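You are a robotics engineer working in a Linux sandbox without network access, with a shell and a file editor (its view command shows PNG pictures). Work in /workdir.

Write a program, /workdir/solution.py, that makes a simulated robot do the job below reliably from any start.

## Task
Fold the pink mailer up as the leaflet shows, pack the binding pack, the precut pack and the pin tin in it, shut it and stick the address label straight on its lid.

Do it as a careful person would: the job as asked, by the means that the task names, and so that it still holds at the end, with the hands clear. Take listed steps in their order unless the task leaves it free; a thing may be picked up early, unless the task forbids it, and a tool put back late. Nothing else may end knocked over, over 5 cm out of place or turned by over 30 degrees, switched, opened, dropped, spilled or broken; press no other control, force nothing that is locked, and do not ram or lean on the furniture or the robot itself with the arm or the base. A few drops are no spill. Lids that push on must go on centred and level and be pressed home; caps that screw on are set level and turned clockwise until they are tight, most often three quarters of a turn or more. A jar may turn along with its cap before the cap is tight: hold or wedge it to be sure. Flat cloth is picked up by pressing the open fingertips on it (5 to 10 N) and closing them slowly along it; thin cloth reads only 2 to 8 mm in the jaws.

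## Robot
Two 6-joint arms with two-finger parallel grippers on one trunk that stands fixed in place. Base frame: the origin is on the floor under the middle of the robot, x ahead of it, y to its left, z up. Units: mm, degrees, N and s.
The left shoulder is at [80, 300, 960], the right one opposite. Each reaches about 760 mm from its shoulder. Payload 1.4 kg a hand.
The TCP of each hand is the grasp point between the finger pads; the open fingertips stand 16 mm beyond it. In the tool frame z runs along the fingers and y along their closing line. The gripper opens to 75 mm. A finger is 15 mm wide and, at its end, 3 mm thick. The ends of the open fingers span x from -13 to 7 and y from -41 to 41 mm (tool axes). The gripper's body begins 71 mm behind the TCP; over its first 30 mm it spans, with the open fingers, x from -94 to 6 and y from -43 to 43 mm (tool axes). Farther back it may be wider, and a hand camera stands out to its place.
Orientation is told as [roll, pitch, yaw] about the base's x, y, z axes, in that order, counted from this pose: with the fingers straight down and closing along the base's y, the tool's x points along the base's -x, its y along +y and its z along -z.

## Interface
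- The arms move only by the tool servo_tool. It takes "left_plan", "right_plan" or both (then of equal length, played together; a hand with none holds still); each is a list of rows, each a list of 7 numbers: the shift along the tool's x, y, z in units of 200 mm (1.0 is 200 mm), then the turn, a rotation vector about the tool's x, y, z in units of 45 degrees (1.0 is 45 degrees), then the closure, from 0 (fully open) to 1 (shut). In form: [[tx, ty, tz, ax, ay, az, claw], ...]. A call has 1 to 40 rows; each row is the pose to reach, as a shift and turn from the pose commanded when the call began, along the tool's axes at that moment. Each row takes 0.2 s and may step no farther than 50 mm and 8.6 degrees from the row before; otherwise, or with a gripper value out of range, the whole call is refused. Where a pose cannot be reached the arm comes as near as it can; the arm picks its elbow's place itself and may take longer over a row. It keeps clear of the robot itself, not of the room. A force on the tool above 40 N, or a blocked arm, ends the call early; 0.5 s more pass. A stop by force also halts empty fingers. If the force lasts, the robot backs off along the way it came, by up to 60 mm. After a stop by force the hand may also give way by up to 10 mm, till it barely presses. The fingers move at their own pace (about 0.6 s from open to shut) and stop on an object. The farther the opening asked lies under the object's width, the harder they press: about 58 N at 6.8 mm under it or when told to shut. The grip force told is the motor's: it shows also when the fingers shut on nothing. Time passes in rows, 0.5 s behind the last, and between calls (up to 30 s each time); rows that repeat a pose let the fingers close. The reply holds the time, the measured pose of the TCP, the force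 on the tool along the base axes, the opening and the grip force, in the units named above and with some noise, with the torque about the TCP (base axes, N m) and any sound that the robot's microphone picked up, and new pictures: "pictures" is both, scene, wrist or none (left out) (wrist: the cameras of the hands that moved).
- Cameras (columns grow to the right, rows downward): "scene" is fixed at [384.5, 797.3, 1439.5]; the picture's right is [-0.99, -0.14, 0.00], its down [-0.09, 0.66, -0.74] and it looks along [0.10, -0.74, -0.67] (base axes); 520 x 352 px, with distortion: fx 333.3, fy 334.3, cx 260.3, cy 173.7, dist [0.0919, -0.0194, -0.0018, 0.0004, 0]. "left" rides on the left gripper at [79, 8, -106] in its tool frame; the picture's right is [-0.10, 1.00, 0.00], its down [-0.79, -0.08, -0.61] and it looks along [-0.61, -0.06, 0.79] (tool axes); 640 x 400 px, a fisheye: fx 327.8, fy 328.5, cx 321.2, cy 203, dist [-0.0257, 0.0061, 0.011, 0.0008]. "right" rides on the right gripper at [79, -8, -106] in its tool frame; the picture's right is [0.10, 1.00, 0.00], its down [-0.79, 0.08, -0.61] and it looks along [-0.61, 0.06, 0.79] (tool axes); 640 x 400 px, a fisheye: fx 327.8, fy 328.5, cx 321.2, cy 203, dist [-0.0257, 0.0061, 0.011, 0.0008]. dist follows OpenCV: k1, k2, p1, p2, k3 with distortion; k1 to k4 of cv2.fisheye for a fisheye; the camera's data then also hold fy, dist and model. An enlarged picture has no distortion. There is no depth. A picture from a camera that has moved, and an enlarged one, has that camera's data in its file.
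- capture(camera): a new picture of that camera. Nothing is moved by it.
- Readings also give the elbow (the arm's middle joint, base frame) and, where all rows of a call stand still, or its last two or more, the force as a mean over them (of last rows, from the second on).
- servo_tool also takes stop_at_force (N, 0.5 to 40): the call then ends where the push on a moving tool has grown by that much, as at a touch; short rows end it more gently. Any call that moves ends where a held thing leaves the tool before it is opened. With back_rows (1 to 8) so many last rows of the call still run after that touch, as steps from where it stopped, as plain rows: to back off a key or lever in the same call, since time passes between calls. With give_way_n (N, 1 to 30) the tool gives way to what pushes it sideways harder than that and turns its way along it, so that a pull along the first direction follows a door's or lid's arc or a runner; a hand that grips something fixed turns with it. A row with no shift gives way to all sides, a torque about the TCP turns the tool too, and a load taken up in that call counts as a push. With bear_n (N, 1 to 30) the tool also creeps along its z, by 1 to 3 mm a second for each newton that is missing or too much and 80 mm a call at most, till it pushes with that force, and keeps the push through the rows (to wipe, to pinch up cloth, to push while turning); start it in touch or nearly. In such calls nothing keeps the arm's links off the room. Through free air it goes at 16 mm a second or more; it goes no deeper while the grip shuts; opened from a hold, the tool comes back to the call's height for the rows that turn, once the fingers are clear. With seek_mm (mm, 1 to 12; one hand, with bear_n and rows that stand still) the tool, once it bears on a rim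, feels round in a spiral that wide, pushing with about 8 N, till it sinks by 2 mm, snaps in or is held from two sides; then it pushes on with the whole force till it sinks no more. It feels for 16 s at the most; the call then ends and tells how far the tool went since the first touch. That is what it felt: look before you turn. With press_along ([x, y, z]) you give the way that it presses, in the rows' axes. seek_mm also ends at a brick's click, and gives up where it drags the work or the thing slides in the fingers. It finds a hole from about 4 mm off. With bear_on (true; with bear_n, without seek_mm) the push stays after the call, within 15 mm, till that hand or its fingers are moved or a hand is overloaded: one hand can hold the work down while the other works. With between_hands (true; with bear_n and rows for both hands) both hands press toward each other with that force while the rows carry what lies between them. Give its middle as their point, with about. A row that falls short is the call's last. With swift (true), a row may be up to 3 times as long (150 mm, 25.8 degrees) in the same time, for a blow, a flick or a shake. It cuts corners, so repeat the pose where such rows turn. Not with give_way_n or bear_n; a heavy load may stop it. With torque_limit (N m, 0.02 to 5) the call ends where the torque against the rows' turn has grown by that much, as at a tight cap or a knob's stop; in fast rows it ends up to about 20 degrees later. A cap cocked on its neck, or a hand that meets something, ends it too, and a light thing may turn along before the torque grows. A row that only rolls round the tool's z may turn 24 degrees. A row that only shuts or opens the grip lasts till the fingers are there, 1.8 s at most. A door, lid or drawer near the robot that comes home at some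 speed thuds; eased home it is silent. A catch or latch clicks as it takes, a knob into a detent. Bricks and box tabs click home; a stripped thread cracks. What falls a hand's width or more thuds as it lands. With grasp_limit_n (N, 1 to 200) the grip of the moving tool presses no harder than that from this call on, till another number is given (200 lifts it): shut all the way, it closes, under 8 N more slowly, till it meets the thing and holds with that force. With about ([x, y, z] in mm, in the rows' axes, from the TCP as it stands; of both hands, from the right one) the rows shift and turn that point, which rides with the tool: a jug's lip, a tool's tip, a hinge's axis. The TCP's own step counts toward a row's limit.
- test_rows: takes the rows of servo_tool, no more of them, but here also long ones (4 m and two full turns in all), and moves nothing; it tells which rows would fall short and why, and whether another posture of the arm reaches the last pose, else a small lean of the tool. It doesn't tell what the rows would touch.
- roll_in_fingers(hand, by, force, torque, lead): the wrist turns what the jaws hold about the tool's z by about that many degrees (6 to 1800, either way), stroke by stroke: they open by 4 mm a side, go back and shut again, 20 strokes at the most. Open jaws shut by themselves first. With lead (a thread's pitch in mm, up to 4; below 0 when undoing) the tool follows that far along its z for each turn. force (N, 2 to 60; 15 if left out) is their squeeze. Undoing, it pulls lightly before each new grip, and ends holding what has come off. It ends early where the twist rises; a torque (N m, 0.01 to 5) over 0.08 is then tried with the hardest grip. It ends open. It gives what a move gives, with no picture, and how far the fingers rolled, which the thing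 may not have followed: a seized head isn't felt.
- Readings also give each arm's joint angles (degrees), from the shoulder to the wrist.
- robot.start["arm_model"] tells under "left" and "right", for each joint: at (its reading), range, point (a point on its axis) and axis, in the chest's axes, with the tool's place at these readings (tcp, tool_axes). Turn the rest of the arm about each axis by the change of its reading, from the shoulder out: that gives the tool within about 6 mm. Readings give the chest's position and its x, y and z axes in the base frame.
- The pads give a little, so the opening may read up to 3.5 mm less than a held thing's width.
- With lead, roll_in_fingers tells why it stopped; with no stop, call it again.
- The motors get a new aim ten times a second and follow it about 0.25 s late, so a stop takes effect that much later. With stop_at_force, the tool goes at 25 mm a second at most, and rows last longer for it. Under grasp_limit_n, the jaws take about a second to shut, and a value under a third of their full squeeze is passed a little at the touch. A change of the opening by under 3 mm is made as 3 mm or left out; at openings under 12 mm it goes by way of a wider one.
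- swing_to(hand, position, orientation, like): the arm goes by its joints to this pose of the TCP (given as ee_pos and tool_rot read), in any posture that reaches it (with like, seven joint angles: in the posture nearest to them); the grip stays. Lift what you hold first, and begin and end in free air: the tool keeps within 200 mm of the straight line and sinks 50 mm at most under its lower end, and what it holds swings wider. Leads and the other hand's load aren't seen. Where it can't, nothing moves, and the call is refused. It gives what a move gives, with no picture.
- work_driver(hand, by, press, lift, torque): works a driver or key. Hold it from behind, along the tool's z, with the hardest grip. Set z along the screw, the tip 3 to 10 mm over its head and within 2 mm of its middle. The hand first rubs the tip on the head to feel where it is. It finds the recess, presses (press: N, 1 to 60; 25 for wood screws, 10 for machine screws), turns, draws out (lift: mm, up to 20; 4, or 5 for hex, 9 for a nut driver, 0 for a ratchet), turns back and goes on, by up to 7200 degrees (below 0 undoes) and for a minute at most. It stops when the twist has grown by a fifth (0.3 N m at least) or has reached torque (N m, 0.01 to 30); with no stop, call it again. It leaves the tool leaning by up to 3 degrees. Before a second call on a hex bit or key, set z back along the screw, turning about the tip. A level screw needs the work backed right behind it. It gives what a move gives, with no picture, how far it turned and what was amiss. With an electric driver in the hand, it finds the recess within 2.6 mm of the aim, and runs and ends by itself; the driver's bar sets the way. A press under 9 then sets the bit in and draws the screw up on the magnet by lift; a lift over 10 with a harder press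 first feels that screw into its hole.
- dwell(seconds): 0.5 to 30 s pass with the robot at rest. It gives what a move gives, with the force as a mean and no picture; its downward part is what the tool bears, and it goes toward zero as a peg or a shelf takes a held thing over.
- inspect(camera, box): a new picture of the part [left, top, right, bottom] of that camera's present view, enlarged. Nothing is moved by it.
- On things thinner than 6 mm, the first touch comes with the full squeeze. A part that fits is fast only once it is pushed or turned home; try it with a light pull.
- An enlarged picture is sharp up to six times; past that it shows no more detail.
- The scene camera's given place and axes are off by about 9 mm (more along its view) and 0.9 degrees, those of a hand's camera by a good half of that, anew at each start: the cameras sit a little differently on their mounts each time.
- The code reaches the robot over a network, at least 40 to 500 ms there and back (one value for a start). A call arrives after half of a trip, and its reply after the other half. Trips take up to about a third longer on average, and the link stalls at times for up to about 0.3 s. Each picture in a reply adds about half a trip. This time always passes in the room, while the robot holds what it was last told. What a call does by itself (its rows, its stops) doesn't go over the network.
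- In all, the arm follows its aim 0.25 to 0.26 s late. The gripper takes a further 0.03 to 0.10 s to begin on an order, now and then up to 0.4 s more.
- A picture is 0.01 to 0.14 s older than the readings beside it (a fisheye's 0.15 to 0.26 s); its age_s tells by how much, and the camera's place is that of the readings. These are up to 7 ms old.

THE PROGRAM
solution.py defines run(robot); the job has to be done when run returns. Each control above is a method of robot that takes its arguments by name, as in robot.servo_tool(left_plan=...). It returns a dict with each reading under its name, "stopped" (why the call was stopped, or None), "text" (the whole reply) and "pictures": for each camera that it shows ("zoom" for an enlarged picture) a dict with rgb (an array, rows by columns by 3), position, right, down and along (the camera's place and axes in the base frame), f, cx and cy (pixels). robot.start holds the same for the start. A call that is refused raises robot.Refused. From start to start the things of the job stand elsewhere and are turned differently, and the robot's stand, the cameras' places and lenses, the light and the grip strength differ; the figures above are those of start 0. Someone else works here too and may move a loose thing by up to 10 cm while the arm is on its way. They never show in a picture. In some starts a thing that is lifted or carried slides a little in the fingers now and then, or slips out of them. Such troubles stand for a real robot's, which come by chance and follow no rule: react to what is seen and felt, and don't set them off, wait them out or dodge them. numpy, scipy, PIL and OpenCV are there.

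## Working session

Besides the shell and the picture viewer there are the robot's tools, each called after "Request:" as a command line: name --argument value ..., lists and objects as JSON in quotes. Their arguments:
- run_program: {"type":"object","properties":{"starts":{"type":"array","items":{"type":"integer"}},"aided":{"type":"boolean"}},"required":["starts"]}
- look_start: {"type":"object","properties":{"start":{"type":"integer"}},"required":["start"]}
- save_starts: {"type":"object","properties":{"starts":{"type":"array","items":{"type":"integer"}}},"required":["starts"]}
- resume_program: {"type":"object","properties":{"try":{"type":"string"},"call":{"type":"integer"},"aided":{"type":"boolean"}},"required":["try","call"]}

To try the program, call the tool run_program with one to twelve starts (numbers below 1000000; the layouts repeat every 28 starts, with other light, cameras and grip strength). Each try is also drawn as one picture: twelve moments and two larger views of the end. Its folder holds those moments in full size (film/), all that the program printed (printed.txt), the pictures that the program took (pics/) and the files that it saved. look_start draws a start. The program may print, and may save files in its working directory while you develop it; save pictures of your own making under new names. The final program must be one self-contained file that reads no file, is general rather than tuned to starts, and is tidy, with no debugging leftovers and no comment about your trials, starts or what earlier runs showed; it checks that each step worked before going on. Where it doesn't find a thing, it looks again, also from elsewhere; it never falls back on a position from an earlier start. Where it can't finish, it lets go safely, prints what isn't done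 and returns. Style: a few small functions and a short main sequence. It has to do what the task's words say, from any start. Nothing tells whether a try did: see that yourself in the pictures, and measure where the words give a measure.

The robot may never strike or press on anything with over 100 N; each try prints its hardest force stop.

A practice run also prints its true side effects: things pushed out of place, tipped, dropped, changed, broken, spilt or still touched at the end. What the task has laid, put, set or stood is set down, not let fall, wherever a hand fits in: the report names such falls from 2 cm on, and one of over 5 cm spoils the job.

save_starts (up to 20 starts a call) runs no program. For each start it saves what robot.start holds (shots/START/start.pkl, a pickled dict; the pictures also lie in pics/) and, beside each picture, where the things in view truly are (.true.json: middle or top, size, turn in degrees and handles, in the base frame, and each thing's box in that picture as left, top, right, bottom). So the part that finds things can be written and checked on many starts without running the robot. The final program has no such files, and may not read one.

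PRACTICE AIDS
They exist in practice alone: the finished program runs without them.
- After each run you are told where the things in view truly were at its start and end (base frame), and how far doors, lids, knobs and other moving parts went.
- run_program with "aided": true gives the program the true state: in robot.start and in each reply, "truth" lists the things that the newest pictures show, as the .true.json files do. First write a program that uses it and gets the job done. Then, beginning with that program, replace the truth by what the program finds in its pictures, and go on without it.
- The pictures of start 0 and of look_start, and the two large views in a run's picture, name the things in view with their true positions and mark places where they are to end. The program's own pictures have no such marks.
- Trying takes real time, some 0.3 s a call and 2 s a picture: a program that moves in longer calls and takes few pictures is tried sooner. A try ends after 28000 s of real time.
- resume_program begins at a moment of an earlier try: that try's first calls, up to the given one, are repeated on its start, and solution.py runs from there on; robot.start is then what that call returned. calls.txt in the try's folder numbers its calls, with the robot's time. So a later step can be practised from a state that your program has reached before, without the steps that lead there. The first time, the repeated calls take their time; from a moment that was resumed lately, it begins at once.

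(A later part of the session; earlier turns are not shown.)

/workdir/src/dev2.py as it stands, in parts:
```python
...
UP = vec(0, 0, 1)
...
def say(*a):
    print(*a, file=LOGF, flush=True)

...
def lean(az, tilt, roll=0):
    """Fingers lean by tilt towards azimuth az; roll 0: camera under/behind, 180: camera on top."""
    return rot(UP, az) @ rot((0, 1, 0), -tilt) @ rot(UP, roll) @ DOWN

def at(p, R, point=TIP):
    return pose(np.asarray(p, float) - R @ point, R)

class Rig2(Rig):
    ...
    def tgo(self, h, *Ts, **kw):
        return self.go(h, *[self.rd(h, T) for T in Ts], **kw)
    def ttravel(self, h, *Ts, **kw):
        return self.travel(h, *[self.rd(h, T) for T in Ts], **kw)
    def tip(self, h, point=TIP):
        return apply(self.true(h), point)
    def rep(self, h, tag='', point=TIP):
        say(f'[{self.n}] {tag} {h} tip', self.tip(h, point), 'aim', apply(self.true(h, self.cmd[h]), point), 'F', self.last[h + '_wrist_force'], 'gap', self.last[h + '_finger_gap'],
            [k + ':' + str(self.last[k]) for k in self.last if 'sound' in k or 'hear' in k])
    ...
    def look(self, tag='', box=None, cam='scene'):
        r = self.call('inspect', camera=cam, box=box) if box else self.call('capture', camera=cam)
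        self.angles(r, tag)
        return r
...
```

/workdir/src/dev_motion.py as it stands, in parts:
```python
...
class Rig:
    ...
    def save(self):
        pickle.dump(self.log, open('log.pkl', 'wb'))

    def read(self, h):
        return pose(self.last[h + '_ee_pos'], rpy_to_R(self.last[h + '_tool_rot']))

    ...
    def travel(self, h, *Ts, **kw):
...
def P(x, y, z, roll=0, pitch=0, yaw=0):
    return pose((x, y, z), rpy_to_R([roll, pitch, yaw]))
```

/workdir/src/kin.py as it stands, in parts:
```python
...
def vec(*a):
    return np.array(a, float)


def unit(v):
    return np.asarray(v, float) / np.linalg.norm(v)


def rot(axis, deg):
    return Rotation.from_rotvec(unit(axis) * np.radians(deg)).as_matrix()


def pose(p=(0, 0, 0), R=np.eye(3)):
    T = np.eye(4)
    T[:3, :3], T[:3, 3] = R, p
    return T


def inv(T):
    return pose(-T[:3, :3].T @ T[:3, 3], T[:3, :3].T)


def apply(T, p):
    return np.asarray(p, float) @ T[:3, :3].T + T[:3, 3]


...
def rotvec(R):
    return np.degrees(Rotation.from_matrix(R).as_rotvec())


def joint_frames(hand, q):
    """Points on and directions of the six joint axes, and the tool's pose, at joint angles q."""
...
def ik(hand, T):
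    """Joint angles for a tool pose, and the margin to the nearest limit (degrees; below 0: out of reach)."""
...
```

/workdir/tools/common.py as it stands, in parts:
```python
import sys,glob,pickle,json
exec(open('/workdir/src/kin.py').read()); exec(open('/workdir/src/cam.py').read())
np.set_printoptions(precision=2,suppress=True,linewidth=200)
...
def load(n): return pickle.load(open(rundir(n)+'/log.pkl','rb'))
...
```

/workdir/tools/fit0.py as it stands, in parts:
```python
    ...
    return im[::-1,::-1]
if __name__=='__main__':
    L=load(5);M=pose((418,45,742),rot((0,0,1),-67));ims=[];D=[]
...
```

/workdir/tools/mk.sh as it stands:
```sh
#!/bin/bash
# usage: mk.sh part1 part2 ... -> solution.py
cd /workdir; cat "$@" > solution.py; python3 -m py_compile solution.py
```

```bash
cd /workdir && cat src/kin.py src/cam.py src/dev_motion.py src/dev2.py exp/e8.py tools/x.sh tools/o.sh
```

```text
import numpy as np
import cv2
from scipy.spatial.transform import Rotation

DOWN = np.diag([-1.0, 1.0, -1.0])
SIDE = {'left': 1.0, 'right': -1.0}
Q_LOW = np.array([-148.0, -88, 2, -88, 2, -118])
Q_HIGH = np.array([173.0, 118, 175, 88, 178, 118])


def vec(*a):
    return np.array(a, float)


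def unit(v):
    return np.asarray(v, float) / np.linalg.norm(v)


def rot(axis, deg):
    return Rotation.from_rotvec(unit(axis) * np.radians(deg)).as_matrix()


def pose(p=(0, 0, 0), R=np.eye(3)):
    T = np.eye(4)
    T[:3, :3], T[:3, 3] = R, p
    return T


def inv(T):
    return pose(-T[:3, :3].T @ T[:3, 3], T[:3, :3].T)


def apply(T, p):
    return np.asarray(p, float) @ T[:3, :3].T + T[:3, 3]


def rpy_to_R(rpy):
    return Rotation.from_euler('xyz', rpy, degrees=True).as_matrix() @ DOWN


def R_to_rpy(R):
    return Rotation.from_matrix(R @ DOWN).as_euler('xyz', degrees=True)


def rotvec(R):
    return np.degrees(Rotation.from_matrix(R).as_rotvec())


def joint_frames(hand, q):
    """Points on and directions of the six joint axes, and the tool's pose, at joint angles q."""
    s = SIDE[hand]
    pts = [(60, 300 * s, 919), (80, 300 * s, 960), (80, 300 * s, 1224), (20, 300 * s, 1469), (20, 300 * s, 1543), (20, 300 * s, 1543)]
    axes = [(0, 0, -s), (0, 1, 0), (0, 1, 0), (0, 1, 0), (-s, 0, 0), (0, 1 if s > 0 else 1, 0)]
    T, P, A = np.eye(4), [], []
    for p, a, d in zip(pts, axes, q):
        P.append(apply(T, p))
        A.append(T[:3, :3] @ a)
        R = rot(a, d)
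        T = T @ pose(p - R @ p, R)
    tool = pose((64, 133.7 * s, 1543), np.array([[1, 0, 0], [0, 0, -s], [0, s, 0]]))
    return np.array(P), np.array(A), T @ tool


def ik(hand, T):
    """Joint angles for a tool pose, and the margin to the nearest limit (degrees; below 0: out of reach)."""
    s = SIDE[hand]
    R = T[:3, :3]
    w = apply(T, (-44, 0, -166.3)) - (60, 300 * s, 960)
    az = np.arctan2(w[1], w[0])
    out, across = vec(np.cos(az), np.sin(az), 0), vec(-np.sin(az), np.cos(az), 0)
    z = R[:, 2]
    pitch = np.arctan2(z @ out, z[2])
    q5 = np.degrees(np.arccos(np.clip(-s * (z @ across), -1, 1)))
    r = np.hypot(w[0], w[1]) - 20 - 74 * np.sin(pitch)
    h = w[2] - 74 * np.cos(pitch)
    d, a, b, bend = np.hypot(r, h), 264.0, 252.2, np.arctan2(60, 245)
    c = (d * d - a * a - b * b) / (2 * a * b)
    e = np.arccos(np.clip(c, -1, 1))
    q2 = np.arctan2(r, h) - np.arctan2(b * np.sin(e), a + b * np.cos(e))
    q4 = (np.degrees(pitch - q2 - e - bend) + 180) % 360 - 180
    x0 = np.cos(pitch) * out - np.sin(pitch) * vec(0, 0, 1)
    q6 = -s * np.degrees(np.arctan2(np.cross(x0, R[:, 0]) @ z, x0 @ R[:, 0]))
    q = vec(-s * np.degrees(az), np.degrees(q2), np.degrees(e + bend), q4, q5, q6)
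    stretch = (a + b - 6 - d) / 2
    return q, min((q - Q_LOW).min(), (Q_HIGH - q).min(), stretch)


class View:
    """A picture with its lens; T is the camera's pose in the base frame."""

    def __init__(self, pic):
        self.rgb = pic['rgb']
        self.f = vec(pic['f'], pic.get('fy', pic['f']))
        self.c = vec(pic['cx'], pic['cy'])
        self.model = pic.get('model')
        self.dist = np.asarray(pic.get('dist', np.zeros(5)), float)
        u, _, vt = np.linalg.svd(np.column_stack([pic['right'], pic['down'], pic['along']]))
        self.T = pose(pic['position'], u @ vt)

    def pixels(self, p):
        """Pixels of points given in the camera's frame."""
        p = np.asarray(p, float)
        k = self.dist
        if self.model == 'fisheye':
            r = np.maximum(np.hypot(p[..., 0], p[..., 1]), 1e-9)
            t = np.arctan2(r, p[..., 2])
            t2 = np.minimum(t * t, 1.8)
            xy = p[..., :2] * (t * (1 + t2 * (k[0] + t2 * (k[1] + t2 * (k[2] + t2 * k[3])))) / r)[..., None]
        else:
            x, y = p[..., 0] / np.maximum(p[..., 2], 1), p[..., 1] / np.maximum(p[..., 2], 1)
            r2 = np.minimum(x * x + y * y, 2)
            g = 1 + r2 * (k[0] + r2 * (k[1] + r2 * k[4]))
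            xy = np.stack([x * g + 2 * k[2] * x * y + k[3] * (r2 + 2 * x * x), y * g + k[2] * (r2 + 2 * y * y) + 2 * k[3] * x * y], -1)
        return xy * self.f + self.c

    def project(self, p):
        return self.pixels(apply(inv(self.T), p))

    def directions(self, uv):
        """Unit rays in the camera's frame."""
        want = (np.asarray(uv, float) - self.c) / self.f
        xy = want.copy()
        for _ in range(8):
            xy = xy + want - (self.pixels(self._ray(xy) * 1e3) - self.c) / self.f
        return self._ray(xy)

    def _ray(self, xy):
        r = np.maximum(np.linalg.norm(xy, axis=-1, keepdims=True), 1e-9)
        t = r if self.model == 'fisheye' else np.arctan(r)
        return np.concatenate([xy / r * np.sin(t), np.cos(t)], -1)

    def on_plane(self, uv, z):
        d = self.directions(uv) @ self.T[:3, :3].T
        return self.T[:3, 3] + d * ((z - self.T[2, 3]) / d[..., 2])[..., None]

    def sample(self, image, uv):
        uv = np.asarray(uv, np.float32)
        return cv2.remap(image, uv[..., 0], uv[..., 1], cv2.INTER_LINEAR)
import pickle, json

class Rig:
    def __init__(self, robot):
        self.robot = robot
        self.last = robot.start
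        self.cmd = {h: self.read(h) for h in SIDE}
        self.claw = {h: float(np.clip(1 - robot.start[h + '_finger_gap'] / 75, 0, 1)) for h in SIDE}
        for h in SIDE:
            if self.claw[h] > 0.93: self.claw[h] = 1.0
            if self.claw[h] < 0.03: self.claw[h] = 0.0
        self.log = []
        self.n = 0

    def call(self, name, **kw):
        self.n += 1
        r = getattr(self.robot, name)(**kw)
        if 'left_ee_pos' in r:
            self.last = r
        self.log.append((self.n, name, kw, r, {h: self.cmd[h].copy() for h in SIDE}))
        return r

    def save(self):
        pickle.dump(self.log, open('log.pkl', 'wb'))

    def read(self, h):
        return pose(self.last[h + '_ee_pos'], rpy_to_R(self.last[h + '_tool_rot']))

    def swing(self, h, T):
        self.cmd[h] = T.copy()
        return self.call('swing_to', hand=h, position=list(map(float, T[:3, 3])), orientation=list(map(float, R_to_rpy(T[:3, :3]))))

    def move(self, paths, step=30.0, turn=7.0, hold=0, claw=None, **kw):
        """paths: hand -> list of poses (equal length)."""
        claw = claw or {}
        self.claw.update(claw)
        hands = list(paths)
        prev = {h: self.cmd[h] for h in hands}
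        seq = {h: [] for h in hands}
        for k in range(len(paths[hands[0]])):
            n = 1
            for h in hands:
                D = inv(prev[h]) @ paths[h][k]
                n = max(n, int(np.ceil(max(np.linalg.norm(D[:3, 3]) / step, np.linalg.norm(rotvec(D[:3, :3])) / turn))))
            for h in hands:
                D = inv(prev[h]) @ paths[h][k]
                rv = np.radians(rotvec(D[:3, :3]))
                for i in range(1, n + 1):
                    seq[h].append(prev[h] @ pose(D[:3, 3] * i / n, Rotation.from_rotvec(rv * i / n).as_matrix()))
                prev[h] = paths[h][k]
        for h in hands:
            seq[h] += [seq[h][-1]] * hold
        for a in range(0, len(seq[hands[0]]), 40):
            plans = {}
            for h in hands:
                rows = []
                for T in seq[h][a:a + 40]:
                    D = inv(self.cmd[h]) @ T
                    rows.append([float(v) for v in (*D[:3, 3] / 200, *rotvec(D[:3, :3]) / 45, self.claw[h])])
                plans[h + '_plan'] = rows
                self.cmd[h] = seq[h][a:a + 40][-1]
            r = self.call('servo_tool', **plans, **kw)
            short = [k + ': ' + str(r[k]) for k in r if 'out of reach' in k or 'short' in k]
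            if short:
                print('  short:', short)
            if r['stopped'] or short:
                print('  stopped:', r['stopped'])
                for h in hands:
                    self.cmd[h] = self.read(h)
                break
        return r

    def go(self, h, *Ts, claw=None, **kw):
        return self.move({h: list(Ts)}, claw=None if claw is None else {h: claw}, **kw)

    def travel(self, h, *Ts, **kw):
        q0 = ik(h, self.cmd[h])[0]
        path = []
        for T in Ts:
            q1, m = ik(h, T)
            if m < 0: print('  UNREACHABLE', h, np.round(q1), m)
            n = max(1, int(np.ceil(np.abs(q1 - q0).max() / 3.5)))
            path += [joint_frames(h, q0 + (q1 - q0) * i / n)[2] for i in range(1, n)] + [T]
            q0 = q1
        return self.go(h, *path, step=45, turn=8.4, **kw)

    def show(self, h, tag=''):
        D = self.read(h)
        print(f'[{self.n}] {tag} {h} t={self.last["time_s"]} pos', np.round(D[:3, 3], 1), 'read-cmd', np.round(D[:3, 3] - self.cmd[h][:3, 3], 1),
              np.round(rotvec(D[:3, :3] @ self.cmd[h][:3, :3].T), 1), 'F', self.last[h + '_wrist_force'], 'gap', self.last[h + '_finger_gap'])


def P(x, y, z, roll=0, pitch=0, yaw=0):
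    return pose((x, y, z), rpy_to_R([roll, pitch, yaw]))

exec(open('/workdir/exp/cal.py').read())
Q0 = vec(35, 35, 90, 45, 90, 0)
TIP = vec(1, 0, 18)
UP = vec(0, 0, 1)
np.set_printoptions(precision=1, suppress=True, linewidth=200)
LOGF = open('out.txt', 'w')
def say(*a):
    print(*a, file=LOGF, flush=True)

def axes(z, x=None, y=None):
    z = unit(z)
    if x is None:
        x = np.cross(y, z)
    x = unit(x - (np.asarray(x, float) @ z) * z)
    return np.column_stack([x, np.cross(z, x), z])

def lean(az, tilt, roll=0):
    """Fingers lean by tilt towards azimuth az; roll 0: camera under/behind, 180: camera on top."""
    return rot(UP, az) @ rot((0, 1, 0), -tilt) @ rot(UP, roll) @ DOWN

def at(p, R, point=TIP):
    return pose(np.asarray(p, float) - R @ point, R)

class Rig2(Rig):
    def __init__(self, robot, start):
        Rig.__init__(self, robot)
        self.cal = {h: np.array(CALS[start, h]) for h in SIDE}
        self.parts = {}
        self.note(robot.start)
    def note(self, r):
        for t in r.get('truth') or []:
            self.parts[t['name'].replace('pink mailer ', '')] = t
    def call(self, name, **kw):
        r = Rig.call(self, name, **kw)
        self.note(r)
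        return r
    def dq(self, h, q):
        x = self.cal[h]
        return x[:6] + x[12:18] * np.radians(q - Q0)
    def rd(self, h, T):
        q, m = ik(h, T)
        if m < -4: say('  UNREACH', h, q, m)
        return joint_frames(h, q - self.dq(h, q - self.dq(h, q)))[2]
    def true(self, h, T=None):
        q = ik(h, self.read(h) if T is None else T)[0]
        return joint_frames(h, q + self.dq(h, q))[2]
    def tgo(self, h, *Ts, **kw):
        return self.go(h, *[self.rd(h, T) for T in Ts], **kw)
    def ttravel(self, h, *Ts, **kw):
        return self.travel(h, *[self.rd(h, T) for T in Ts], **kw)
    def tip(self, h, point=TIP):
        return apply(self.true(h), point)
    def rep(self, h, tag='', point=TIP):
        say(f'[{self.n}] {tag} {h} tip', self.tip(h, point), 'aim', apply(self.true(h, self.cmd[h]), point), 'F', self.last[h + '_wrist_force'], 'gap', self.last[h + '_finger_gap'],
            [k + ':' + str(self.last[k]) for k in self.last if 'sound' in k or 'hear' in k])
    def angles(self, r, tag=''):
        T = r.get('truth') or []
        m = [(t['centre'], t['yaw'], t['tilt']) for t in T if t['name'] == 'pink mailer']
        say(f'[{self.n}] {tag}', m, {t['name'][12:]: t['now'] for t in T if 'now' in t and abs(t['now']) > 0})
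    def look(self, tag='', box=None, cam='scene'):
        r = self.call('inspect', camera=cam, box=box) if box else self.call('capture', camera=cam)
        self.angles(r, tag)
        return r
    def M(self):
        m = self.parts['pink mailer']
        return pose((m['centre'][0], m['centre'][1], 740), rot(UP, m['yaw']))

def low_edge(R):
    e = vec(1, 37.5, 18)
    return e * (1, -1, 1) if (R @ e)[2] > (R @ (e * (1, -1, 1)))[2] else e

def run(robot):
    g = Rig2(robot, 19)
    B = [190, 150, 350, 310]
    try:
        M = g.M(); W = lambda *p: apply(M, p)
        g.ttravel('left', at(W(-260, 0, 100), lean(-90, 20, 90)), claw=0)
        R = lean(45, 20, 0)
        g.ttravel('right', at(W(60, 20, 80), R), claw=1)
        g.tgo('right', at(W(60, 20, 15), R), at(W(60, 20, -30), R), step=10); g.rep('right')
        edge = low_edge(lean(-90, 20, 90))
        for (hu, L, v) in ((-157.5, 62.5, 0), (-91, 53.7, -84)):
            A = lambda u, z, t: at(W(u, v, z), lean(-90, t, 90), edge)
            arc = lambda a: A(hu - (L - 16) * np.cos(np.radians(a)), (L - 16) * np.sin(np.radians(a)) + 2, 5 + a / 3)
            g.tgo('left', A(hu - L - 9, 70, 5)); g.tgo('left', A(hu - L - 9, 15, 5))
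            g.tgo('left', A(hu - L - 9, -2, 5), A(hu - L + 16, -2, 5), step=4, hold=1); g.rep('left', 'pushed', edge)
            for a0, a1 in ((0, 30), (30, 60), (60, 80)):
                g.tgo('left', *[arc(a) for a in range(a0, a1 + 1, 5)], hold=1); g.rep('left', a1, edge); g.look('', None, 'left')
            g.tgo('left', A(hu - L - 20, 65, 30), step=10, hold=2)
            g.look('off', None, 'left')
            g.call('dwell', seconds=20); g.look('20 s', B)
            g.tgo('left', A(hu - L - 20, 90, 5), step=10)
    finally:
        g.save()
#!/bin/bash
cd /workdir; tools/mk.sh src/kin.py src/cam.py src/dev_motion.py src/dev2.py "$@"
#!/bin/bash
# show out.txt of the last run and build the montage
cd /workdir; R=$(ls -dt runs/* | head -1); cat $R/out.txt; rm -f view/a.png; python3 tools/lp.py $R "$@"
```

View /workdir/start0/pics/000_scene.png

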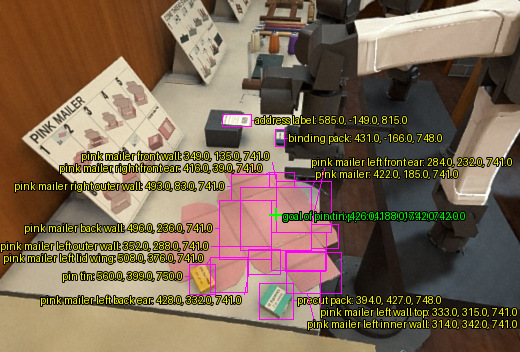

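```bash
cd /workdir && cat > exp/e9.py <<'EOF'
def run(robot):
    g = Rig2(robot, 19)
    B = [190, 150, 350, 310]
    try:
        M = g.M(); W = lambda *p: apply(M, p)
        yaw = g.parts['pink mailer']['yaw']
        az = yaw + 90
        R = lean(az, 5, 90)
        g.ttravel('right', at(W(20, 25, 80), R), claw=1)
        g.tgo('right', at(W(20, 25, 15), R), at(W(20, 25, -30), R), step=10); g.rep('right')
        gap = 30
        u = -25
        Rl = lambda t: lean(az, t, -90)
        e = vec(1, gap / 2, 18)
        if (Rl(20) @ e)[2] > (Rl(20) @ (e * (1, -1, 1)))[2]: e = e * (1, -1, 1)
        A = lambda v, z, t: at(W(u, v, z), Rl(t), e)
        say('ik', ik('left', A(-130, 0, 7)), ik('right', at(W(20, 25, 0), R)))
        g.ttravel('left', A(-130, 70, 7), claw=1 - gap / 75)
        g.tgo('left', A(-130, 15, 7), A(-130, -3, 7), step=10)
        g.tgo('left', A(-106, -3, 7), step=4, hold=1); g.rep('left', 'pushed', e); g.look('', None, 'left')
        for v, z, t in ((-106, 10, 7), (-104, 20, 9), (-99, 28, 12), (-92, 34, 15), (-84, 38, 18), (-73, 40, 20)):
            g.tgo('left', A(v, z, t), step=4, hold=2); g.rep('left', (v, z), e); say('   local', apply(inv(M), g.tip('left', e))); g.look('', None, 'left')
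        g.look('', B)
    finally:
        g.save()
EOF
tools/x.sh exp/e9.py; cat tools/lp.py; python3 - <<'EOF'
import json,glob
print(glob.glob('/workdir/shots/19/*'), glob.glob('/workdir/shots/19/pics/*'))
EOF
```

```text
# montage of logged pictures: lp.py RUN cols scale n1 n2 ... (call numbers; ranges a-b)
import sys,pickle,glob
from PIL import Image, ImageDraw
run=glob.glob(f'/workdir/runs/{int(sys.argv[1]):03d}_*')[0] if sys.argv[1].isdigit() else (sorted(glob.glob('/workdir/runs/*'))[-1] if sys.argv[1]=='last' else sys.argv[1])
cols=int(sys.argv[2]);sc=float(sys.argv[3])
want=[]
for a in sys.argv[4:]:
    if '-' in a: x,y=a.split('-');want+=list(range(int(x),int(y)+1))
    else: want.append(int(a))
L=pickle.load(open(run+'/log.pkl','rb'))
ims=[]
for e in L:
    if want and e[0] not in want: continue
    for c,p in (e[3].get('pictures') or {}).items():
        i=Image.fromarray(p['rgb'])
        if c in('left','right') or (c=='zoom' and e[2].get('camera')!='scene'): i=i.rotate(180)
        s=sc*min(640/i.width,400/i.height)
        i=i.resize((int(i.width*s),int(i.height*s)),Image.LANCZOS)
        ImageDraw.Draw(i).text((3,3),f'{e[0]} {c}',fill=(255,255,0));ims.append(i)
w=max(i.width for i in ims);h=max(i.height for i in ims)
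M=Image.new('RGB',(w*min(cols,len(ims)),h*((len(ims)+cols-1)//cols)))
for k,i in enumerate(ims): M.paste(i,((k%cols)*w,(k//cols)*h))
M.save('/workdir/view/a.png');print(len(ims),M.size)
['/workdir/shots/19/start.pkl', '/workdir/shots/19/pics'] ['/workdir/shots/19/pics/000_scene.png', '/workdir/shots/19/pics/000_left.json', '/workdir/shots/19/pics/000_left.png', '/workdir/shots/19/pics/000_scene.json', '/workdir/shots/19/pics/000_scene.true.json', '/workdir/shots/19/pics/000_right.true.json', '/workdir/shots/19/pics/000_right.png', '/workdir/shots/19/pics/000_left.true.json', '/workdir/shots/19/pics/000_right.json']
```

Request:
run_program --starts '[19]' --aided true

```text
start 19: the program ran to its end; ended at 16 s after 19 calls; force stops 0; side effects: none; picture: runs/013_start19/film.png
truly, at the start (base frame, mm): pink mailer middle [411.0, 90.0, 741.0], turned -89.0 degrees; binding pack middle [485.0, -311.0, 748.0], turned 176.0 degrees; pink mailer inside top [415.0, 90.0, 742.0], turned -89.0 degrees; precut pack middle [427.0, 412.0, 748.0], turned -58.0 degrees; pin tin middle [625.0, 305.0, 748.0], turned 48.0 degrees; address label middle [595.0, -123.0, 815.0], turned -109.0 degrees; pink mailer left front ear middle [321.0, 205.0, 741.0], turned to -0.0 degrees (shut 90.0, open 0.0); pink mailer right front ear middle [324.0, -28.0, 741.0], turned to -0.0 degrees (shut 90.0, open 0.0); pink mailer left outer wall middle [409.0, 214.0, 741.0], turned to -0.0 degrees (shut 90.0, open 0.0); pink mailer left wall top middle [409.0, 247.0, 741.0], turned to 0.0 degrees (shut 90.0, open 0.0); pink mailer right wall top middle [413.0, -68.0, 741.0], turned to 0.0 degrees (shut 90.0, open 0.0); pink mailer right inner wall middle [413.0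, -101.0, 741.0], turned to 0.0 degrees (shut 90.0, open 0.0); pink mailer front wall middle [321.0, 88.0, 741.0], turned to 0.0 degrees (shut 90.0, open 0.0); pink mailer right outer wall middle [412.0, -35.0, 741.0], turned to -0.0 degrees (shut 90.0, open 0.0); pink mailer left inner wall middle [408.0, 280.0, 741.0], turned to 0.0 degrees (shut 90.0, open 0.0); pink mailer left back ear middle [497.0, 208.0, 741.0], turned to 0.0 degrees (shut 90.0, open 0.0)
truly, at the end (base frame, mm): pink mailer middle [411.0, 90.0, 741.0], turned -89.0 degrees; binding pack middle [485.0, -311.0, 748.0], turned 176.0 degrees; pink mailer inside top [415.0, 90.0, 742.0], turned -89.0 degrees; precut pack middle [427.0, 412.0, 748.0], turned -58.0 degrees; pin tin middle [625.0, 305.0, 748.0], turned 48.0 degrees; address label middle [595.0, -123.0, 815.0], turned -109.0 degrees; pink mailer right outer wall middle [412.0, -35.0, 741.0], turned to -0.0 degrees (shut 90.0, open 0.0); pink mailer back wall middle [500.0, 91.0, 741.0], turned to -0.0 degrees (shut 90.0, open 0.0); pink mailer right back ear middle [500.0, -26.0, 741.0], turned to 0.0 degrees (shut 90.0, open 0.0); pink mailer right wall top middle [413.0, -68.0, 741.0], turned to 0.0 degrees (shut 90.0, open 0.0); pink mailer front wall middle [321.0, 88.0, 741.0], turned to 0.0 degrees (shut 90.0, open 0.0); pink mailer right front ear middle [324.0, -28.0, 741.0], turned to -0.0 degrees (shut 90.0, open 0.0); pink mailer right inner wall middle [413.0, -101.0, 741.0], turned to 0.0 degrees (shut 90.0, open 0.0); pink mailer left front ear middle [321.0, 205.0, 741.0], turned to -0.0 degrees (shut 90.0, open 0.0); pink mailer left outer wall middle [409.0, 214.0, 741.0], turned to -0.0 degrees (shut 90.0, open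 0.0); pink mailer right lid wing middle [591.0, -16.0, 741.0], turned to 0.0 degrees (shut 90.0, open 0.0)
truly, parts that move: pink mailer left front ear turns from 90 (shut) to 0 (open) degrees: -0 at the start, -0 to -0 on the way, -0 at the end; pink mailer right front ear turns from 90 (shut) to 0 (open) degrees: -0 at the start, -0 to -0 on the way, -0 at the end; pink mailer left outer wall turns from 90 (shut) to 0 (open) degrees: -0 at the start, -0 to -0 on the way, -0 at the end; pink mailer left wall top turns from 90 (shut) to 0 (open) degrees: 0 at the start, 0 to 0 on the way, 0 at the end; pink mailer right wall top turns from 90 (shut) to 0 (open) degrees: 0 at the start, 0 to 0 on the way, 0 at the end; pink mailer right inner wall turns from 90 (shut) to 0 (open) degrees: 0 at the start, 0 to 0 on the way, 0 at the end; pink mailer front wall turns from 90 (shut) to 0 (open) degrees: 0 at the start, 0 to 0 on the way, 0 at the end; pink mailer right outer wall turns from 90 (shut) to 0 (open) degrees: -0 at the start, -0 to -0 on the way, -0 at the end
  UNREACHABLE right [ 47.  74.  20.  85.  91. -44.] -2.5756389786584464
  short: ['right hand out of reach, approached as far as the arm can: row 21 (row 21: the arm would meet the other arm; short by 8.0 mm and 3.0 degrees)']
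  stopped: None
  short: ['right hand out of reach, approached as far as the arm can: row 1 (row 1: the arm would meet the other arm; short by 9.0 mm and 1.0 degrees)']
  stopped: None
  short: ['left hand out of reach, approached as far as the arm can: row 1 (row 1: the arm would meet the other arm; short by 9.0 mm and 5.0 degrees)']
  stopped: None
  short: ['left hand out of reach, approached as far as the arm can: row 4 (row 4: the arm would meet the other arm; short by 10.0 mm and 5.0 degrees)']
  stopped: None
  short: ['left hand out of reach, approached as far as the arm can: row 1 (row 1: the arm would meet the other arm; short by 4.0 mm and 1.0 degrees)']
  stopped: None
  short: ['left hand out of reach, approached as far as the arm can: row 1 (row 1: the arm would meet the other arm; short by 4.0 mm and 2.0 degrees)']
  stopped: None
  short: ['left hand out of reach, approached as far as the arm can: row 1 (row 1: the arm would meet the other arm; short by 4.0 mm and 2.0 degrees)']
  stopped: None
  short: ['left hand out of reach, approached as far as the arm can: row 1 (row 1: the arm would meet the other arm; short by 4.0 mm and 2.0 degrees)']
  stopped: None
  short: ['left hand out of reach, approached as far as the arm can: row 1 (row 1: the arm would meet the other arm; short by 4.0 mm and 2.0 degrees)']
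  stopped: None
  short: ['left hand out of reach, approached as far as the arm can: row 1 (row 1: the arm would meet the other arm; short by 4.0 mm and 2.0 degrees)']
  stopped: None
  short: ['left hand out of reach, approached as far as the arm can: row 1 (row 1: the arm would meet the other arm; short by 4.0 mm and 2.0 degrees)']
  stopped: None
```

```bash
cd /workdir && tools/o.sh 4 0.5
```

```text
  UNREACH right [ 49.1  77.4  13.8  85.5  93.7 -42. ] -13.82166601337343
  UNREACH right [ 49.1  84.3  13.8  78.6  93.7 -42. ] -8.637081992788296
  UNREACH right [ 49.1  89.2  13.8  73.7  93.7 -42. ] -7.35544722791758
[2]  right tip [417.6  36.5 837.8] aim [417.6  36.5 837.8] F [-1.2, -1.4, 0.0] gap 0.0 []
ik (array([ 47.4,  28.8, 124.8,  21.7,  95.2, -41.8]), np.float64(50.178563968415716)) (array([ 49.1,  85.9,  13.8,  77. ,  93.7, -42. ]), np.float64(-7.996850744960284))
[5] pushed left tip [334.7 163.1 908.7] aim [334.7 163.1 908.7] F [-0.4, -0.1, 0.3] gap 30.4 []
[6]  [([411.0, 90.0, 741.0], -89.0, 0)] {}
[7] (-106, 10) left tip [334.6 163.2 908.7] aim [334.6 163.2 908.7] F [-0.3, -0.8, 0.4] gap 30.4 []
   local [-74.5 -75.2 168.7]
[8]  [([411.0, 90.0, 741.0], -89.0, 0)] {}
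[9] (-104, 20) left tip [334.6 163.2 908.7] aim [334.6 163.2 908.7] F [-0.2, 0.1, 0.6] gap 30.4 []
   local [-74.5 -75.2 168.7]
[10]  [([411.0, 90.0, 741.0], -89.0, 0)] {}
[11] (-99, 28) left tip [334.6 163.1 908.7] aim [334.6 163.1 908.7] F [-0.4, 1.1, 1.3] gap 30.4 []
   local [-74.4 -75.2 168.7]
[12]  [([411.0, 90.0, 741.0], -89.0, 0)] {}
[13] (-92, 34) left tip [334.6 163.2 908.4] aim [334.6 163.2 908.4] F [0.4, 0.0, 0.4] gap 30.4 []
   local [-74.5 -75.2 168.4]
[14]  [([411.0, 90.0, 741.0], -89.0, 0)] {}
[15] (-84, 38) left tip [334.5 163.2 908.4] aim [334.5 163.2 908.4] F [-1.1, 0.0, 0.7] gap 30.4 []
   local [-74.5 -75.3 168.4]
[16]  [([411.0, 90.0, 741.0], -89.0, 0)] {}
[17] (-73, 40) left tip [334.5 163.2 908.4] aim [334.5 163.2 908.4] F [0.1, 0.6, 0.4] gap 30.4 []
   local [-74.5 -75.3 168.4]
[18]  [([411.0, 90.0, 741.0], -89.0, 0)] {}
[19]  [([411.0, 90.0, 741.0], -89.0, 0)] {}
8 (1280, 400)
```

```bash
cd /workdir
cat > exp/e10.py <<'EOF'
def rows_for(g, h, Ts, claw):
    return [[float(v) for v in (*(inv(g.cmd[h]) @ T)[:3, 3] / 200, *rotvec((inv(g.cmd[h]) @ T)[:3, :3]) / 45, claw)] for T in Ts]

def run(robot):
    g = Rig2(robot, 19)
    rng = np.random.default_rng(1)
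    out = []
    try:
        g.travel('right', P(330, -200, 950), claw=1)
        g.travel('left', P(330, 250, 950), claw=1)
        for k in range(6):
            A = at((370, -20, 880), lean(41, 10, rng.uniform(-90, 90)))
            Rl = lean(-41, 10, rng.uniform(-90, 90))
            L = [at((370, y, 880), Rl) for y in np.arange(250, -50, -8.0)]
            r = robot.test_rows(left_plan=rows_for(g, 'left', L, 1), right_plan=rows_for(g, 'right', [A] * len(L), 1))
            say(r['text'][:700]); say(list(r))
    finally:
        g.save()
EOF
tools/x.sh exp/e10.py
```

```text
(no output)
```

Request:
run_program --starts '[19]' --aided true

```text
start 19: the program ran to its end; ended at 4 s after 8 calls; force stops 0; side effects: none; picture: runs/014_start19/film.png
truly, at the start (base frame, mm): pink mailer middle [411.0, 90.0, 741.0], turned -89.0 degrees; binding pack middle [485.0, -311.0, 748.0], turned 176.0 degrees; pink mailer inside top [415.0, 90.0, 742.0], turned -89.0 degrees; precut pack middle [427.0, 412.0, 748.0], turned -58.0 degrees; pin tin middle [625.0, 305.0, 748.0], turned 48.0 degrees; address label middle [595.0, -123.0, 815.0], turned -109.0 degrees; pink mailer left front ear middle [321.0, 205.0, 741.0], turned to -0.0 degrees (shut 90.0, open 0.0); pink mailer right front ear middle [324.0, -28.0, 741.0], turned to -0.0 degrees (shut 90.0, open 0.0); pink mailer left outer wall middle [409.0, 214.0, 741.0], turned to -0.0 degrees (shut 90.0, open 0.0); pink mailer left wall top middle [409.0, 247.0, 741.0], turned to 0.0 degrees (shut 90.0, open 0.0); pink mailer right wall top middle [413.0, -68.0, 741.0], turned to 0.0 degrees (shut 90.0, open 0.0); pink mailer right inner wall middle [413.0, -101.0, 741.0], turned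 to 0.0 degrees (shut 90.0, open 0.0); pink mailer front wall middle [321.0, 88.0, 741.0], turned to 0.0 degrees (shut 90.0, open 0.0); pink mailer right outer wall middle [412.0, -35.0, 741.0], turned to -0.0 degrees (shut 90.0, open 0.0); pink mailer left inner wall middle [408.0, 280.0, 741.0], turned to 0.0 degrees (shut 90.0, open 0.0); pink mailer left back ear middle [497.0, 208.0, 741.0], turned to 0.0 degrees (shut 90.0, open 0.0)
truly, at the end (base frame, mm): pink mailer middle [411.0, 90.0, 741.0], turned -89.0 degrees; binding pack middle [485.0, -311.0, 748.0], turned 176.0 degrees; pink mailer inside top [415.0, 90.0, 742.0], turned -89.0 degrees; precut pack middle [427.0, 412.0, 748.0], turned -58.0 degrees; pin tin middle [625.0, 305.0, 748.0], turned 48.0 degrees; address label middle [595.0, -123.0, 815.0], turned -109.0 degrees; pink mailer left front ear middle [321.0, 205.0, 741.0], turned to -0.0 degrees (shut 90.0, open 0.0); pink mailer left wall top middle [409.0, 247.0, 741.0], turned to 0.0 degrees (shut 90.0, open 0.0); pink mailer left outer wall middle [409.0, 214.0, 741.0], turned to -0.0 degrees (shut 90.0, open 0.0); pink mailer left inner wall middle [408.0, 280.0, 741.0], turned to 0.0 degrees (shut 90.0, open 0.0); pink mailer right inner wall middle [413.0, -101.0, 741.0], turned to 0.0 degrees (shut 90.0, open 0.0); pink mailer right wall top middle [413.0, -68.0, 741.0], turned to 0.0 degrees (shut 90.0, open 0.0); pink mailer front wall middle [321.0, 88.0, 741.0], turned to 0.0 degrees (shut 90.0, open 0.0); pink mailer right front ear middle [324.0, -28.0, 741.0], turned to -0.0 degrees (shut 90.0, open 0.0); pink mailer left back ear middle [497.0, 208.0, 741.0], turned to 0.0 degrees (shut 90.0, open 0.0); pink mailer right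 outer wall middle [412.0, -35.0, 741.0], turned to -0.0 degrees (shut 90.0, open 0.0)
truly, parts that move: pink mailer left front ear turns from 90 (shut) to 0 (open) degrees: -0 at the start, -0 to -0 on the way, -0 at the end; pink mailer right front ear turns from 90 (shut) to 0 (open) degrees: -0 at the start, -0 to -0 on the way, -0 at the end; pink mailer left outer wall turns from 90 (shut) to 0 (open) degrees: -0 at the start, -0 to -0 on the way, -0 at the end; pink mailer left wall top turns from 90 (shut) to 0 (open) degrees: 0 at the start, 0 to 0 on the way, 0 at the end; pink mailer right wall top turns from 90 (shut) to 0 (open) degrees: 0 at the start, 0 to 0 on the way, 0 at the end; pink mailer right inner wall turns from 90 (shut) to 0 (open) degrees: 0 at the start, 0 to 0 on the way, 0 at the end; pink mailer front wall turns from 90 (shut) to 0 (open) degrees: 0 at the start, 0 to 0 on the way, 0 at the end; pink mailer right outer wall turns from 90 (shut) to 0 (open) degrees: -0 at the start, -0 to -0 on the way, -0 at the end
```

```bash
cd /workdir && cat $(ls -dt runs/* | head -1)/out.txt | cut -c1-600
```

```text
left hand would fall short: row 23, 24, 25, 26, 27, 28, 29, 30, 31, 32, 33, 34, 35, 36, 37, 38 (row 23: the arm would meet the other arm; short by 8.0 mm and 0.0 degrees; another posture of the arm reaches the last pose)
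['stopped', 'text', 'left hand would fall short', 'truth', 'pictures']
left hand would fall short: row 28, 29, 30, 31, 32, 33, 34, 35, 36, 37, 38 (row 28: the arm would meet the other arm; short by 9.0 mm and 0.0 degrees; another posture of the arm reaches the last pose)
['stopped', 'text', 'left hand would fall short', 'truth', 'pictures']
left hand would fall short: row 17, 18, 19, 20, 21, 22, 23, 24, 25, 26, 27, 28, 29, 30, 31, 32, 33, 34, 35, 36, 37, 38 (row 17: the arm would meet the other arm; short by 5.0 mm and 0.0 degrees; another posture of the arm reaches the last pose)
['stopped', 'text', 'left hand would fall short', 'truth', 'pictures']
left hand would fall short: row 15, 16, 17, 18, 19, 20, 21, 22, 23, 24, 25, 26, 27, 28, 29, 30, 31, 32, 33, 34, 35, 36, 37, 38 (row 15: the arm would meet the other arm; short by 5.0 mm and 0.0 degrees; another posture of the arm reaches the last pose)
['stopped', 'text', 'left hand would fall short', 'truth', 'pictures']
left hand would fall short: row 17, 18, 19, 20, 21, 22, 23, 24, 25, 26, 27, 28, 29, 30, 31, 32, 33, 34, 35, 36, 37, 38 (row 17: the arm would meet the other arm; short by 4.0 mm and 0.0 degrees; another posture of the arm reaches the last pose)
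['stopped', 'text', 'left hand would fall short', 'truth', 'pictures']
left hand would fall short: row 17, 18, 19, 20, 21, 22, 23, 24, 25, 26, 27, 28, 29, 30, 31, 32, 33, 34, 35, 36, 37, 38 (row 17: the arm would meet the other arm; short by 6.0 mm and 0.0 degrees; another posture of the arm reaches the last pose)
['stopped', 'text', 'left hand would fall short', 'truth', 'pictures']
```

```bash
cd /workdir && cat > exp/e10.py <<'EOF'
import re
def rows_for(g, h, Ts, claw):
    return [[float(v) for v in (*(inv(g.cmd[h]) @ T)[:3, 3] / 200, *rotvec((inv(g.cmd[h]) @ T)[:3, :3]) / 45, claw)] for T in Ts]

def run(robot):
    g = Rig2(robot, 19)
    rng = np.random.default_rng(1)
    out = []
    try:
        g.travel('right', P(330, -200, 950), claw=1)
        g.travel('left', P(330, 250, 950), claw=1)
        while len(out) < 500:
            c = vec(rng.uniform(300, 450), rng.uniform(-60, 60), rng.uniform(760, 860))
            A = at(c, lean(41 + rng.uniform(-110, 110), rng.uniform(0, 55), rng.uniform(-180, 180)))
            Rl = lean(-41 + rng.uniform(-110, 110), rng.uniform(0, 55), rng.uniform(-180, 180))
            if ik('right', A)[1] < 5: continue
            e = c + rng.normal(size=3) * (50, 10, 35)
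            d = rot(UP, rng.uniform(-50, 60)) @ vec(0, 1, 0)
            L = [at(e + d * s, Rl) for s in np.arange(240, -30, -7.0)]
            if min(ik('left', T)[1] for T in L[:32]) < 5: continue
            cl = float(rng.choice([0, 1]))
            try:
                r = robot.test_rows(left_plan=rows_for(g, 'left', L, cl), right_plan=rows_for(g, 'right', [A] * len(L), cl))
            except robot.Refused as x:
                say('refused', x); continue
            out.append(('pair', A, L, cl, r['text']))
        while len(out) < 750:
            Rl = lean(-41 + rng.uniform(-70, 90), rng.uniform(0, 60), rng.uniform(-180, 180))
            c = vec(380, rng.uniform(-80, 350), rng.uniform(742, 860))
            L = [at(c - (s, 0, 0), Rl) for s in np.arange(0, 270, 7.0)]
            if min(ik('left', T)[1] for T in L[:20]) < 3: continue
            try:
                r = robot.test_rows(left_plan=rows_for(g, 'left', L, 1), right_plan=rows_for(g, 'right', [P(330, -420, 950)] * len(L), 1))
            except robot.Refused as x:
                say('refused', x); continue
            out.append(('body', None, L, 1, r['text']))
    finally:
        pickle.dump(out, open('probe.pkl', 'wb'))
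EOF
tools/x.sh exp/e10.py
```

```text
(no output)
```

Request:
run_program --starts '[19]' --aided true

```text
start 19: the program ran to its end; ended at 127 s after 752 calls; force stops 0; side effects: none; picture: runs/015_start19/film.png
truly, at the start (base frame, mm): pink mailer middle [411.0, 90.0, 741.0], turned -89.0 degrees; binding pack middle [485.0, -311.0, 748.0], turned 176.0 degrees; pink mailer inside top [415.0, 90.0, 742.0], turned -89.0 degrees; precut pack middle [427.0, 412.0, 748.0], turned -58.0 degrees; pin tin middle [625.0, 305.0, 748.0], turned 48.0 degrees; address label middle [595.0, -123.0, 815.0], turned -109.0 degrees; pink mailer left front ear middle [321.0, 205.0, 741.0], turned to -0.0 degrees (shut 90.0, open 0.0); pink mailer right front ear middle [324.0, -28.0, 741.0], turned to -0.0 degrees (shut 90.0, open 0.0); pink mailer left outer wall middle [409.0, 214.0, 741.0], turned to -0.0 degrees (shut 90.0, open 0.0); pink mailer left wall top middle [409.0, 247.0, 741.0], turned to 0.0 degrees (shut 90.0, open 0.0); pink mailer right wall top middle [413.0, -68.0, 741.0], turned to 0.0 degrees (shut 90.0, open 0.0); pink mailer right inner wall middle [413.0, -101.0, 741.0], turned to 0.0 degrees (shut 90.0, open 0.0); pink mailer front wall middle [321.0, 88.0, 741.0], turned to 0.0 degrees (shut 90.0, open 0.0); pink mailer right outer wall middle [412.0, -35.0, 741.0], turned to -0.0 degrees (shut 90.0, open 0.0); pink mailer left inner wall middle [408.0, 280.0, 741.0], turned to 0.0 degrees (shut 90.0, open 0.0); pink mailer left back ear middle [497.0, 208.0, 741.0], turned to 0.0 degrees (shut 90.0, open 0.0)
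truly, at the end (base frame, mm): pink mailer middle [411.0, 90.0, 741.0], turned -89.0 degrees; binding pack middle [485.0, -311.0, 748.0], turned 176.0 degrees; pink mailer inside top [415.0, 90.0, 742.0], turned -89.0 degrees; precut pack middle [427.0, 412.0, 748.0], turned -58.0 degrees; pin tin middle [625.0, 305.0, 748.0], turned 48.0 degrees; address label middle [595.0, -123.0, 815.0], turned -109.0 degrees; pink mailer left front ear middle [321.0, 205.0, 741.0], turned to -0.0 degrees (shut 90.0, open 0.0); pink mailer left wall top middle [409.0, 247.0, 741.0], turned to 0.0 degrees (shut 90.0, open 0.0); pink mailer left inner wall middle [408.0, 280.0, 741.0], turned to 0.0 degrees (shut 90.0, open 0.0); pink mailer left outer wall middle [409.0, 214.0, 741.0], turned to -0.0 degrees (shut 90.0, open 0.0); pink mailer right inner wall middle [413.0, -101.0, 741.0], turned to 0.0 degrees (shut 90.0, open 0.0); pink mailer right wall top middle [413.0, -68.0, 741.0], turned to 0.0 degrees (shut 90.0, open 0.0); pink mailer front wall middle [321.0, 88.0, 741.0], turned to 0.0 degrees (shut 90.0, open 0.0); pink mailer right front ear middle [324.0, -28.0, 741.0], turned to -0.0 degrees (shut 90.0, open 0.0); pink mailer left back ear middle [497.0, 208.0, 741.0], turned to 0.0 degrees (shut 90.0, open 0.0); pink mailer right outer wall middle [412.0, -35.0, 741.0], turned to -0.0 degrees (shut 90.0, open 0.0)
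truly, parts that move: pink mailer left front ear turns from 90 (shut) to 0 (open) degrees: -0 at the start, -0 to -0 on the way, -0 at the end; pink mailer right front ear turns from 90 (shut) to 0 (open) degrees: -0 at the start, -0 to -0 on the way, -0 at the end; pink mailer left outer wall turns from 90 (shut) to 0 (open) degrees: -0 at the start, -0 to -0 on the way, -0 at the end; pink mailer left wall top turns from 90 (shut) to 0 (open) degrees: 0 at the start, 0 to 0 on the way, 0 at the end; pink mailer right wall top turns from 90 (shut) to 0 (open) degrees: 0 at the start, 0 to 0 on the way, 0 at the end; pink mailer right inner wall turns from 90 (shut) to 0 (open) degrees: 0 at the start, 0 to 0 on the way, 0 at the end; pink mailer front wall turns from 90 (shut) to 0 (open) degrees: 0 at the start, 0 to 0 on the way, 0 at the end; pink mailer right outer wall turns from 90 (shut) to 0 (open) degrees: -0 at the start, -0 to -0 on the way, -0 at the end
```

```bash
cd /workdir && ls -dt runs/* | head -2 && python3 - <<'EOF'
import pickle,re,collections
D=pickle.load(open('/workdir/runs/015_start19/probe.pkl','rb'))
c=collections.Counter()
for k,A,L,cl,t in D:
    m=re.findall(r'\(row (\d+): ([^;]*); short by ([\d.]+) mm and ([\d.]+)',t)
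    c[k,tuple(x[1] for x in m), t[:20]]+=1
for k,v in c.most_common(): print(v,k)
EOF
```

```text
runs/015_start19
runs/014_start19
277 ('pair', ('the arm would meet the other arm',), 'left hand would fall')
247 ('body', ("the arm would meet the robot's body",), 'left hand would fall')
96 ('pair', (), 'every row is in reac')
85 ('pair', ("the arm would meet the robot's body",), 'left hand would fall')
20 ('pair', ('the arm would meet the other arm', 'the arm would meet the other arm'), 'left hand would fall')
8 ('pair', ("the arm would meet the robot's body", 'the arm would meet the other arm'), 'left hand would fall')
4 ('pair', ('the arm would meet the other arm', "the arm would meet the robot's body"), 'left hand would fall')
3 ('body', ('joint 6 at its end (1 is at the shoulder)',), 'left hand would fall')
2 ('pair', ("the arm would meet the robot's body", "the arm would meet the robot's body"), 'left hand would fall')
2 ('pair', ('the arm would meet the other arm',), 'right hand would fal')
2 ('pair', ('joint 6 at its end (1 is at the shoulder)',), 'left hand would fall')
2 ('pair', ('joint 4 at its end (1 is at the shoulder)',), 'left hand would fall')
1 ('pair', ('the arm would meet the other arm', 'joint 4 at its end (1 is at the shoulder)'), 'left hand would fall')
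1 ('pair', ("the arm would meet the robot's body",), 'right hand would fal')
```

```bash
cd /workdir && cat > tools/selfcol.py <<'EOF'
import pickle,re,sys
exec(open('/workdir/src/kin.py').read())
np.set_printoptions(precision=1,suppress=True,linewidth=200)
D=pickle.load(open('/workdir/runs/015_start19/probe.pkl','rb'))
pair,body,free=[],[],[]
for k,A,L,cl,t in D:
    m=re.findall(r'\(row (\d+): ([^;]*); short by ([\d.]+) mm and ([\d.]+)',t)
    if t.startswith('every'): free+= [(A,L[i],cl) for i in range(10,len(L),6)]; continue
    if len(m)!=1 or not t.startswith('left'): continue
    r,why,mm,deg=int(m[0][0]),m[0][1],float(m[0][2]),float(m[0][3])
    if r<=1 or deg>0.5: continue
    d=unit(L[0][:3,3]-L[1][:3,3])
    T=pose(L[r-1][:3,3]+d*mm,L[r-1][:3,:3])
    if 'other' in why: pair.append((A,T,cl))
    elif 'body' in why: body.append(T)
if __name__=='__main__':
    print(len(pair),len(body),len(free))
    import matplotlib; matplotlib.use('Agg'); import matplotlib.pyplot as plt
    f,ax=plt.subplots(2,3,figsize=(15,9))
    for T in body:
        P_,A_,_=joint_frames('left',ik('left',T)[0])
        pts={'tip':apply(T,(0,0,16)),'cam':apply(T,(79,0,-110)),'wrist':apply(T,(-44,0,-166.3)),'j4':P_[3],'rail':apply(T,(-44,0,-70))}
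        k=min(pts,key=lambda k:pts[k][0])
        col={'tip':'r','cam':'g','wrist':'b','j4':'k','rail':'m'}
        for j,n in enumerate(['cam','wrist','j4']):
            p=pts[n]
            ax[0,j].plot(p[1],p[0],'.',color=col[k]); ax[1,j].plot(p[2],p[0],'.',color=col[k]); ax[0,j].set_title(n)
    plt.savefig('/workdir/view/a.png',dpi=70)
EOF
python3 tools/selfcol.py
```

```text
276 251 480Traceback (most recent call last):
  File "/workdir/tools/selfcol.py", line 18, in <module>
    import matplotlib; matplotlib.use('Agg'); import matplotlib.pyplot as plt
    ^^^^^^^^^^^^^^^^^
ModuleNotFoundError: No module named 'matplotlib'
```

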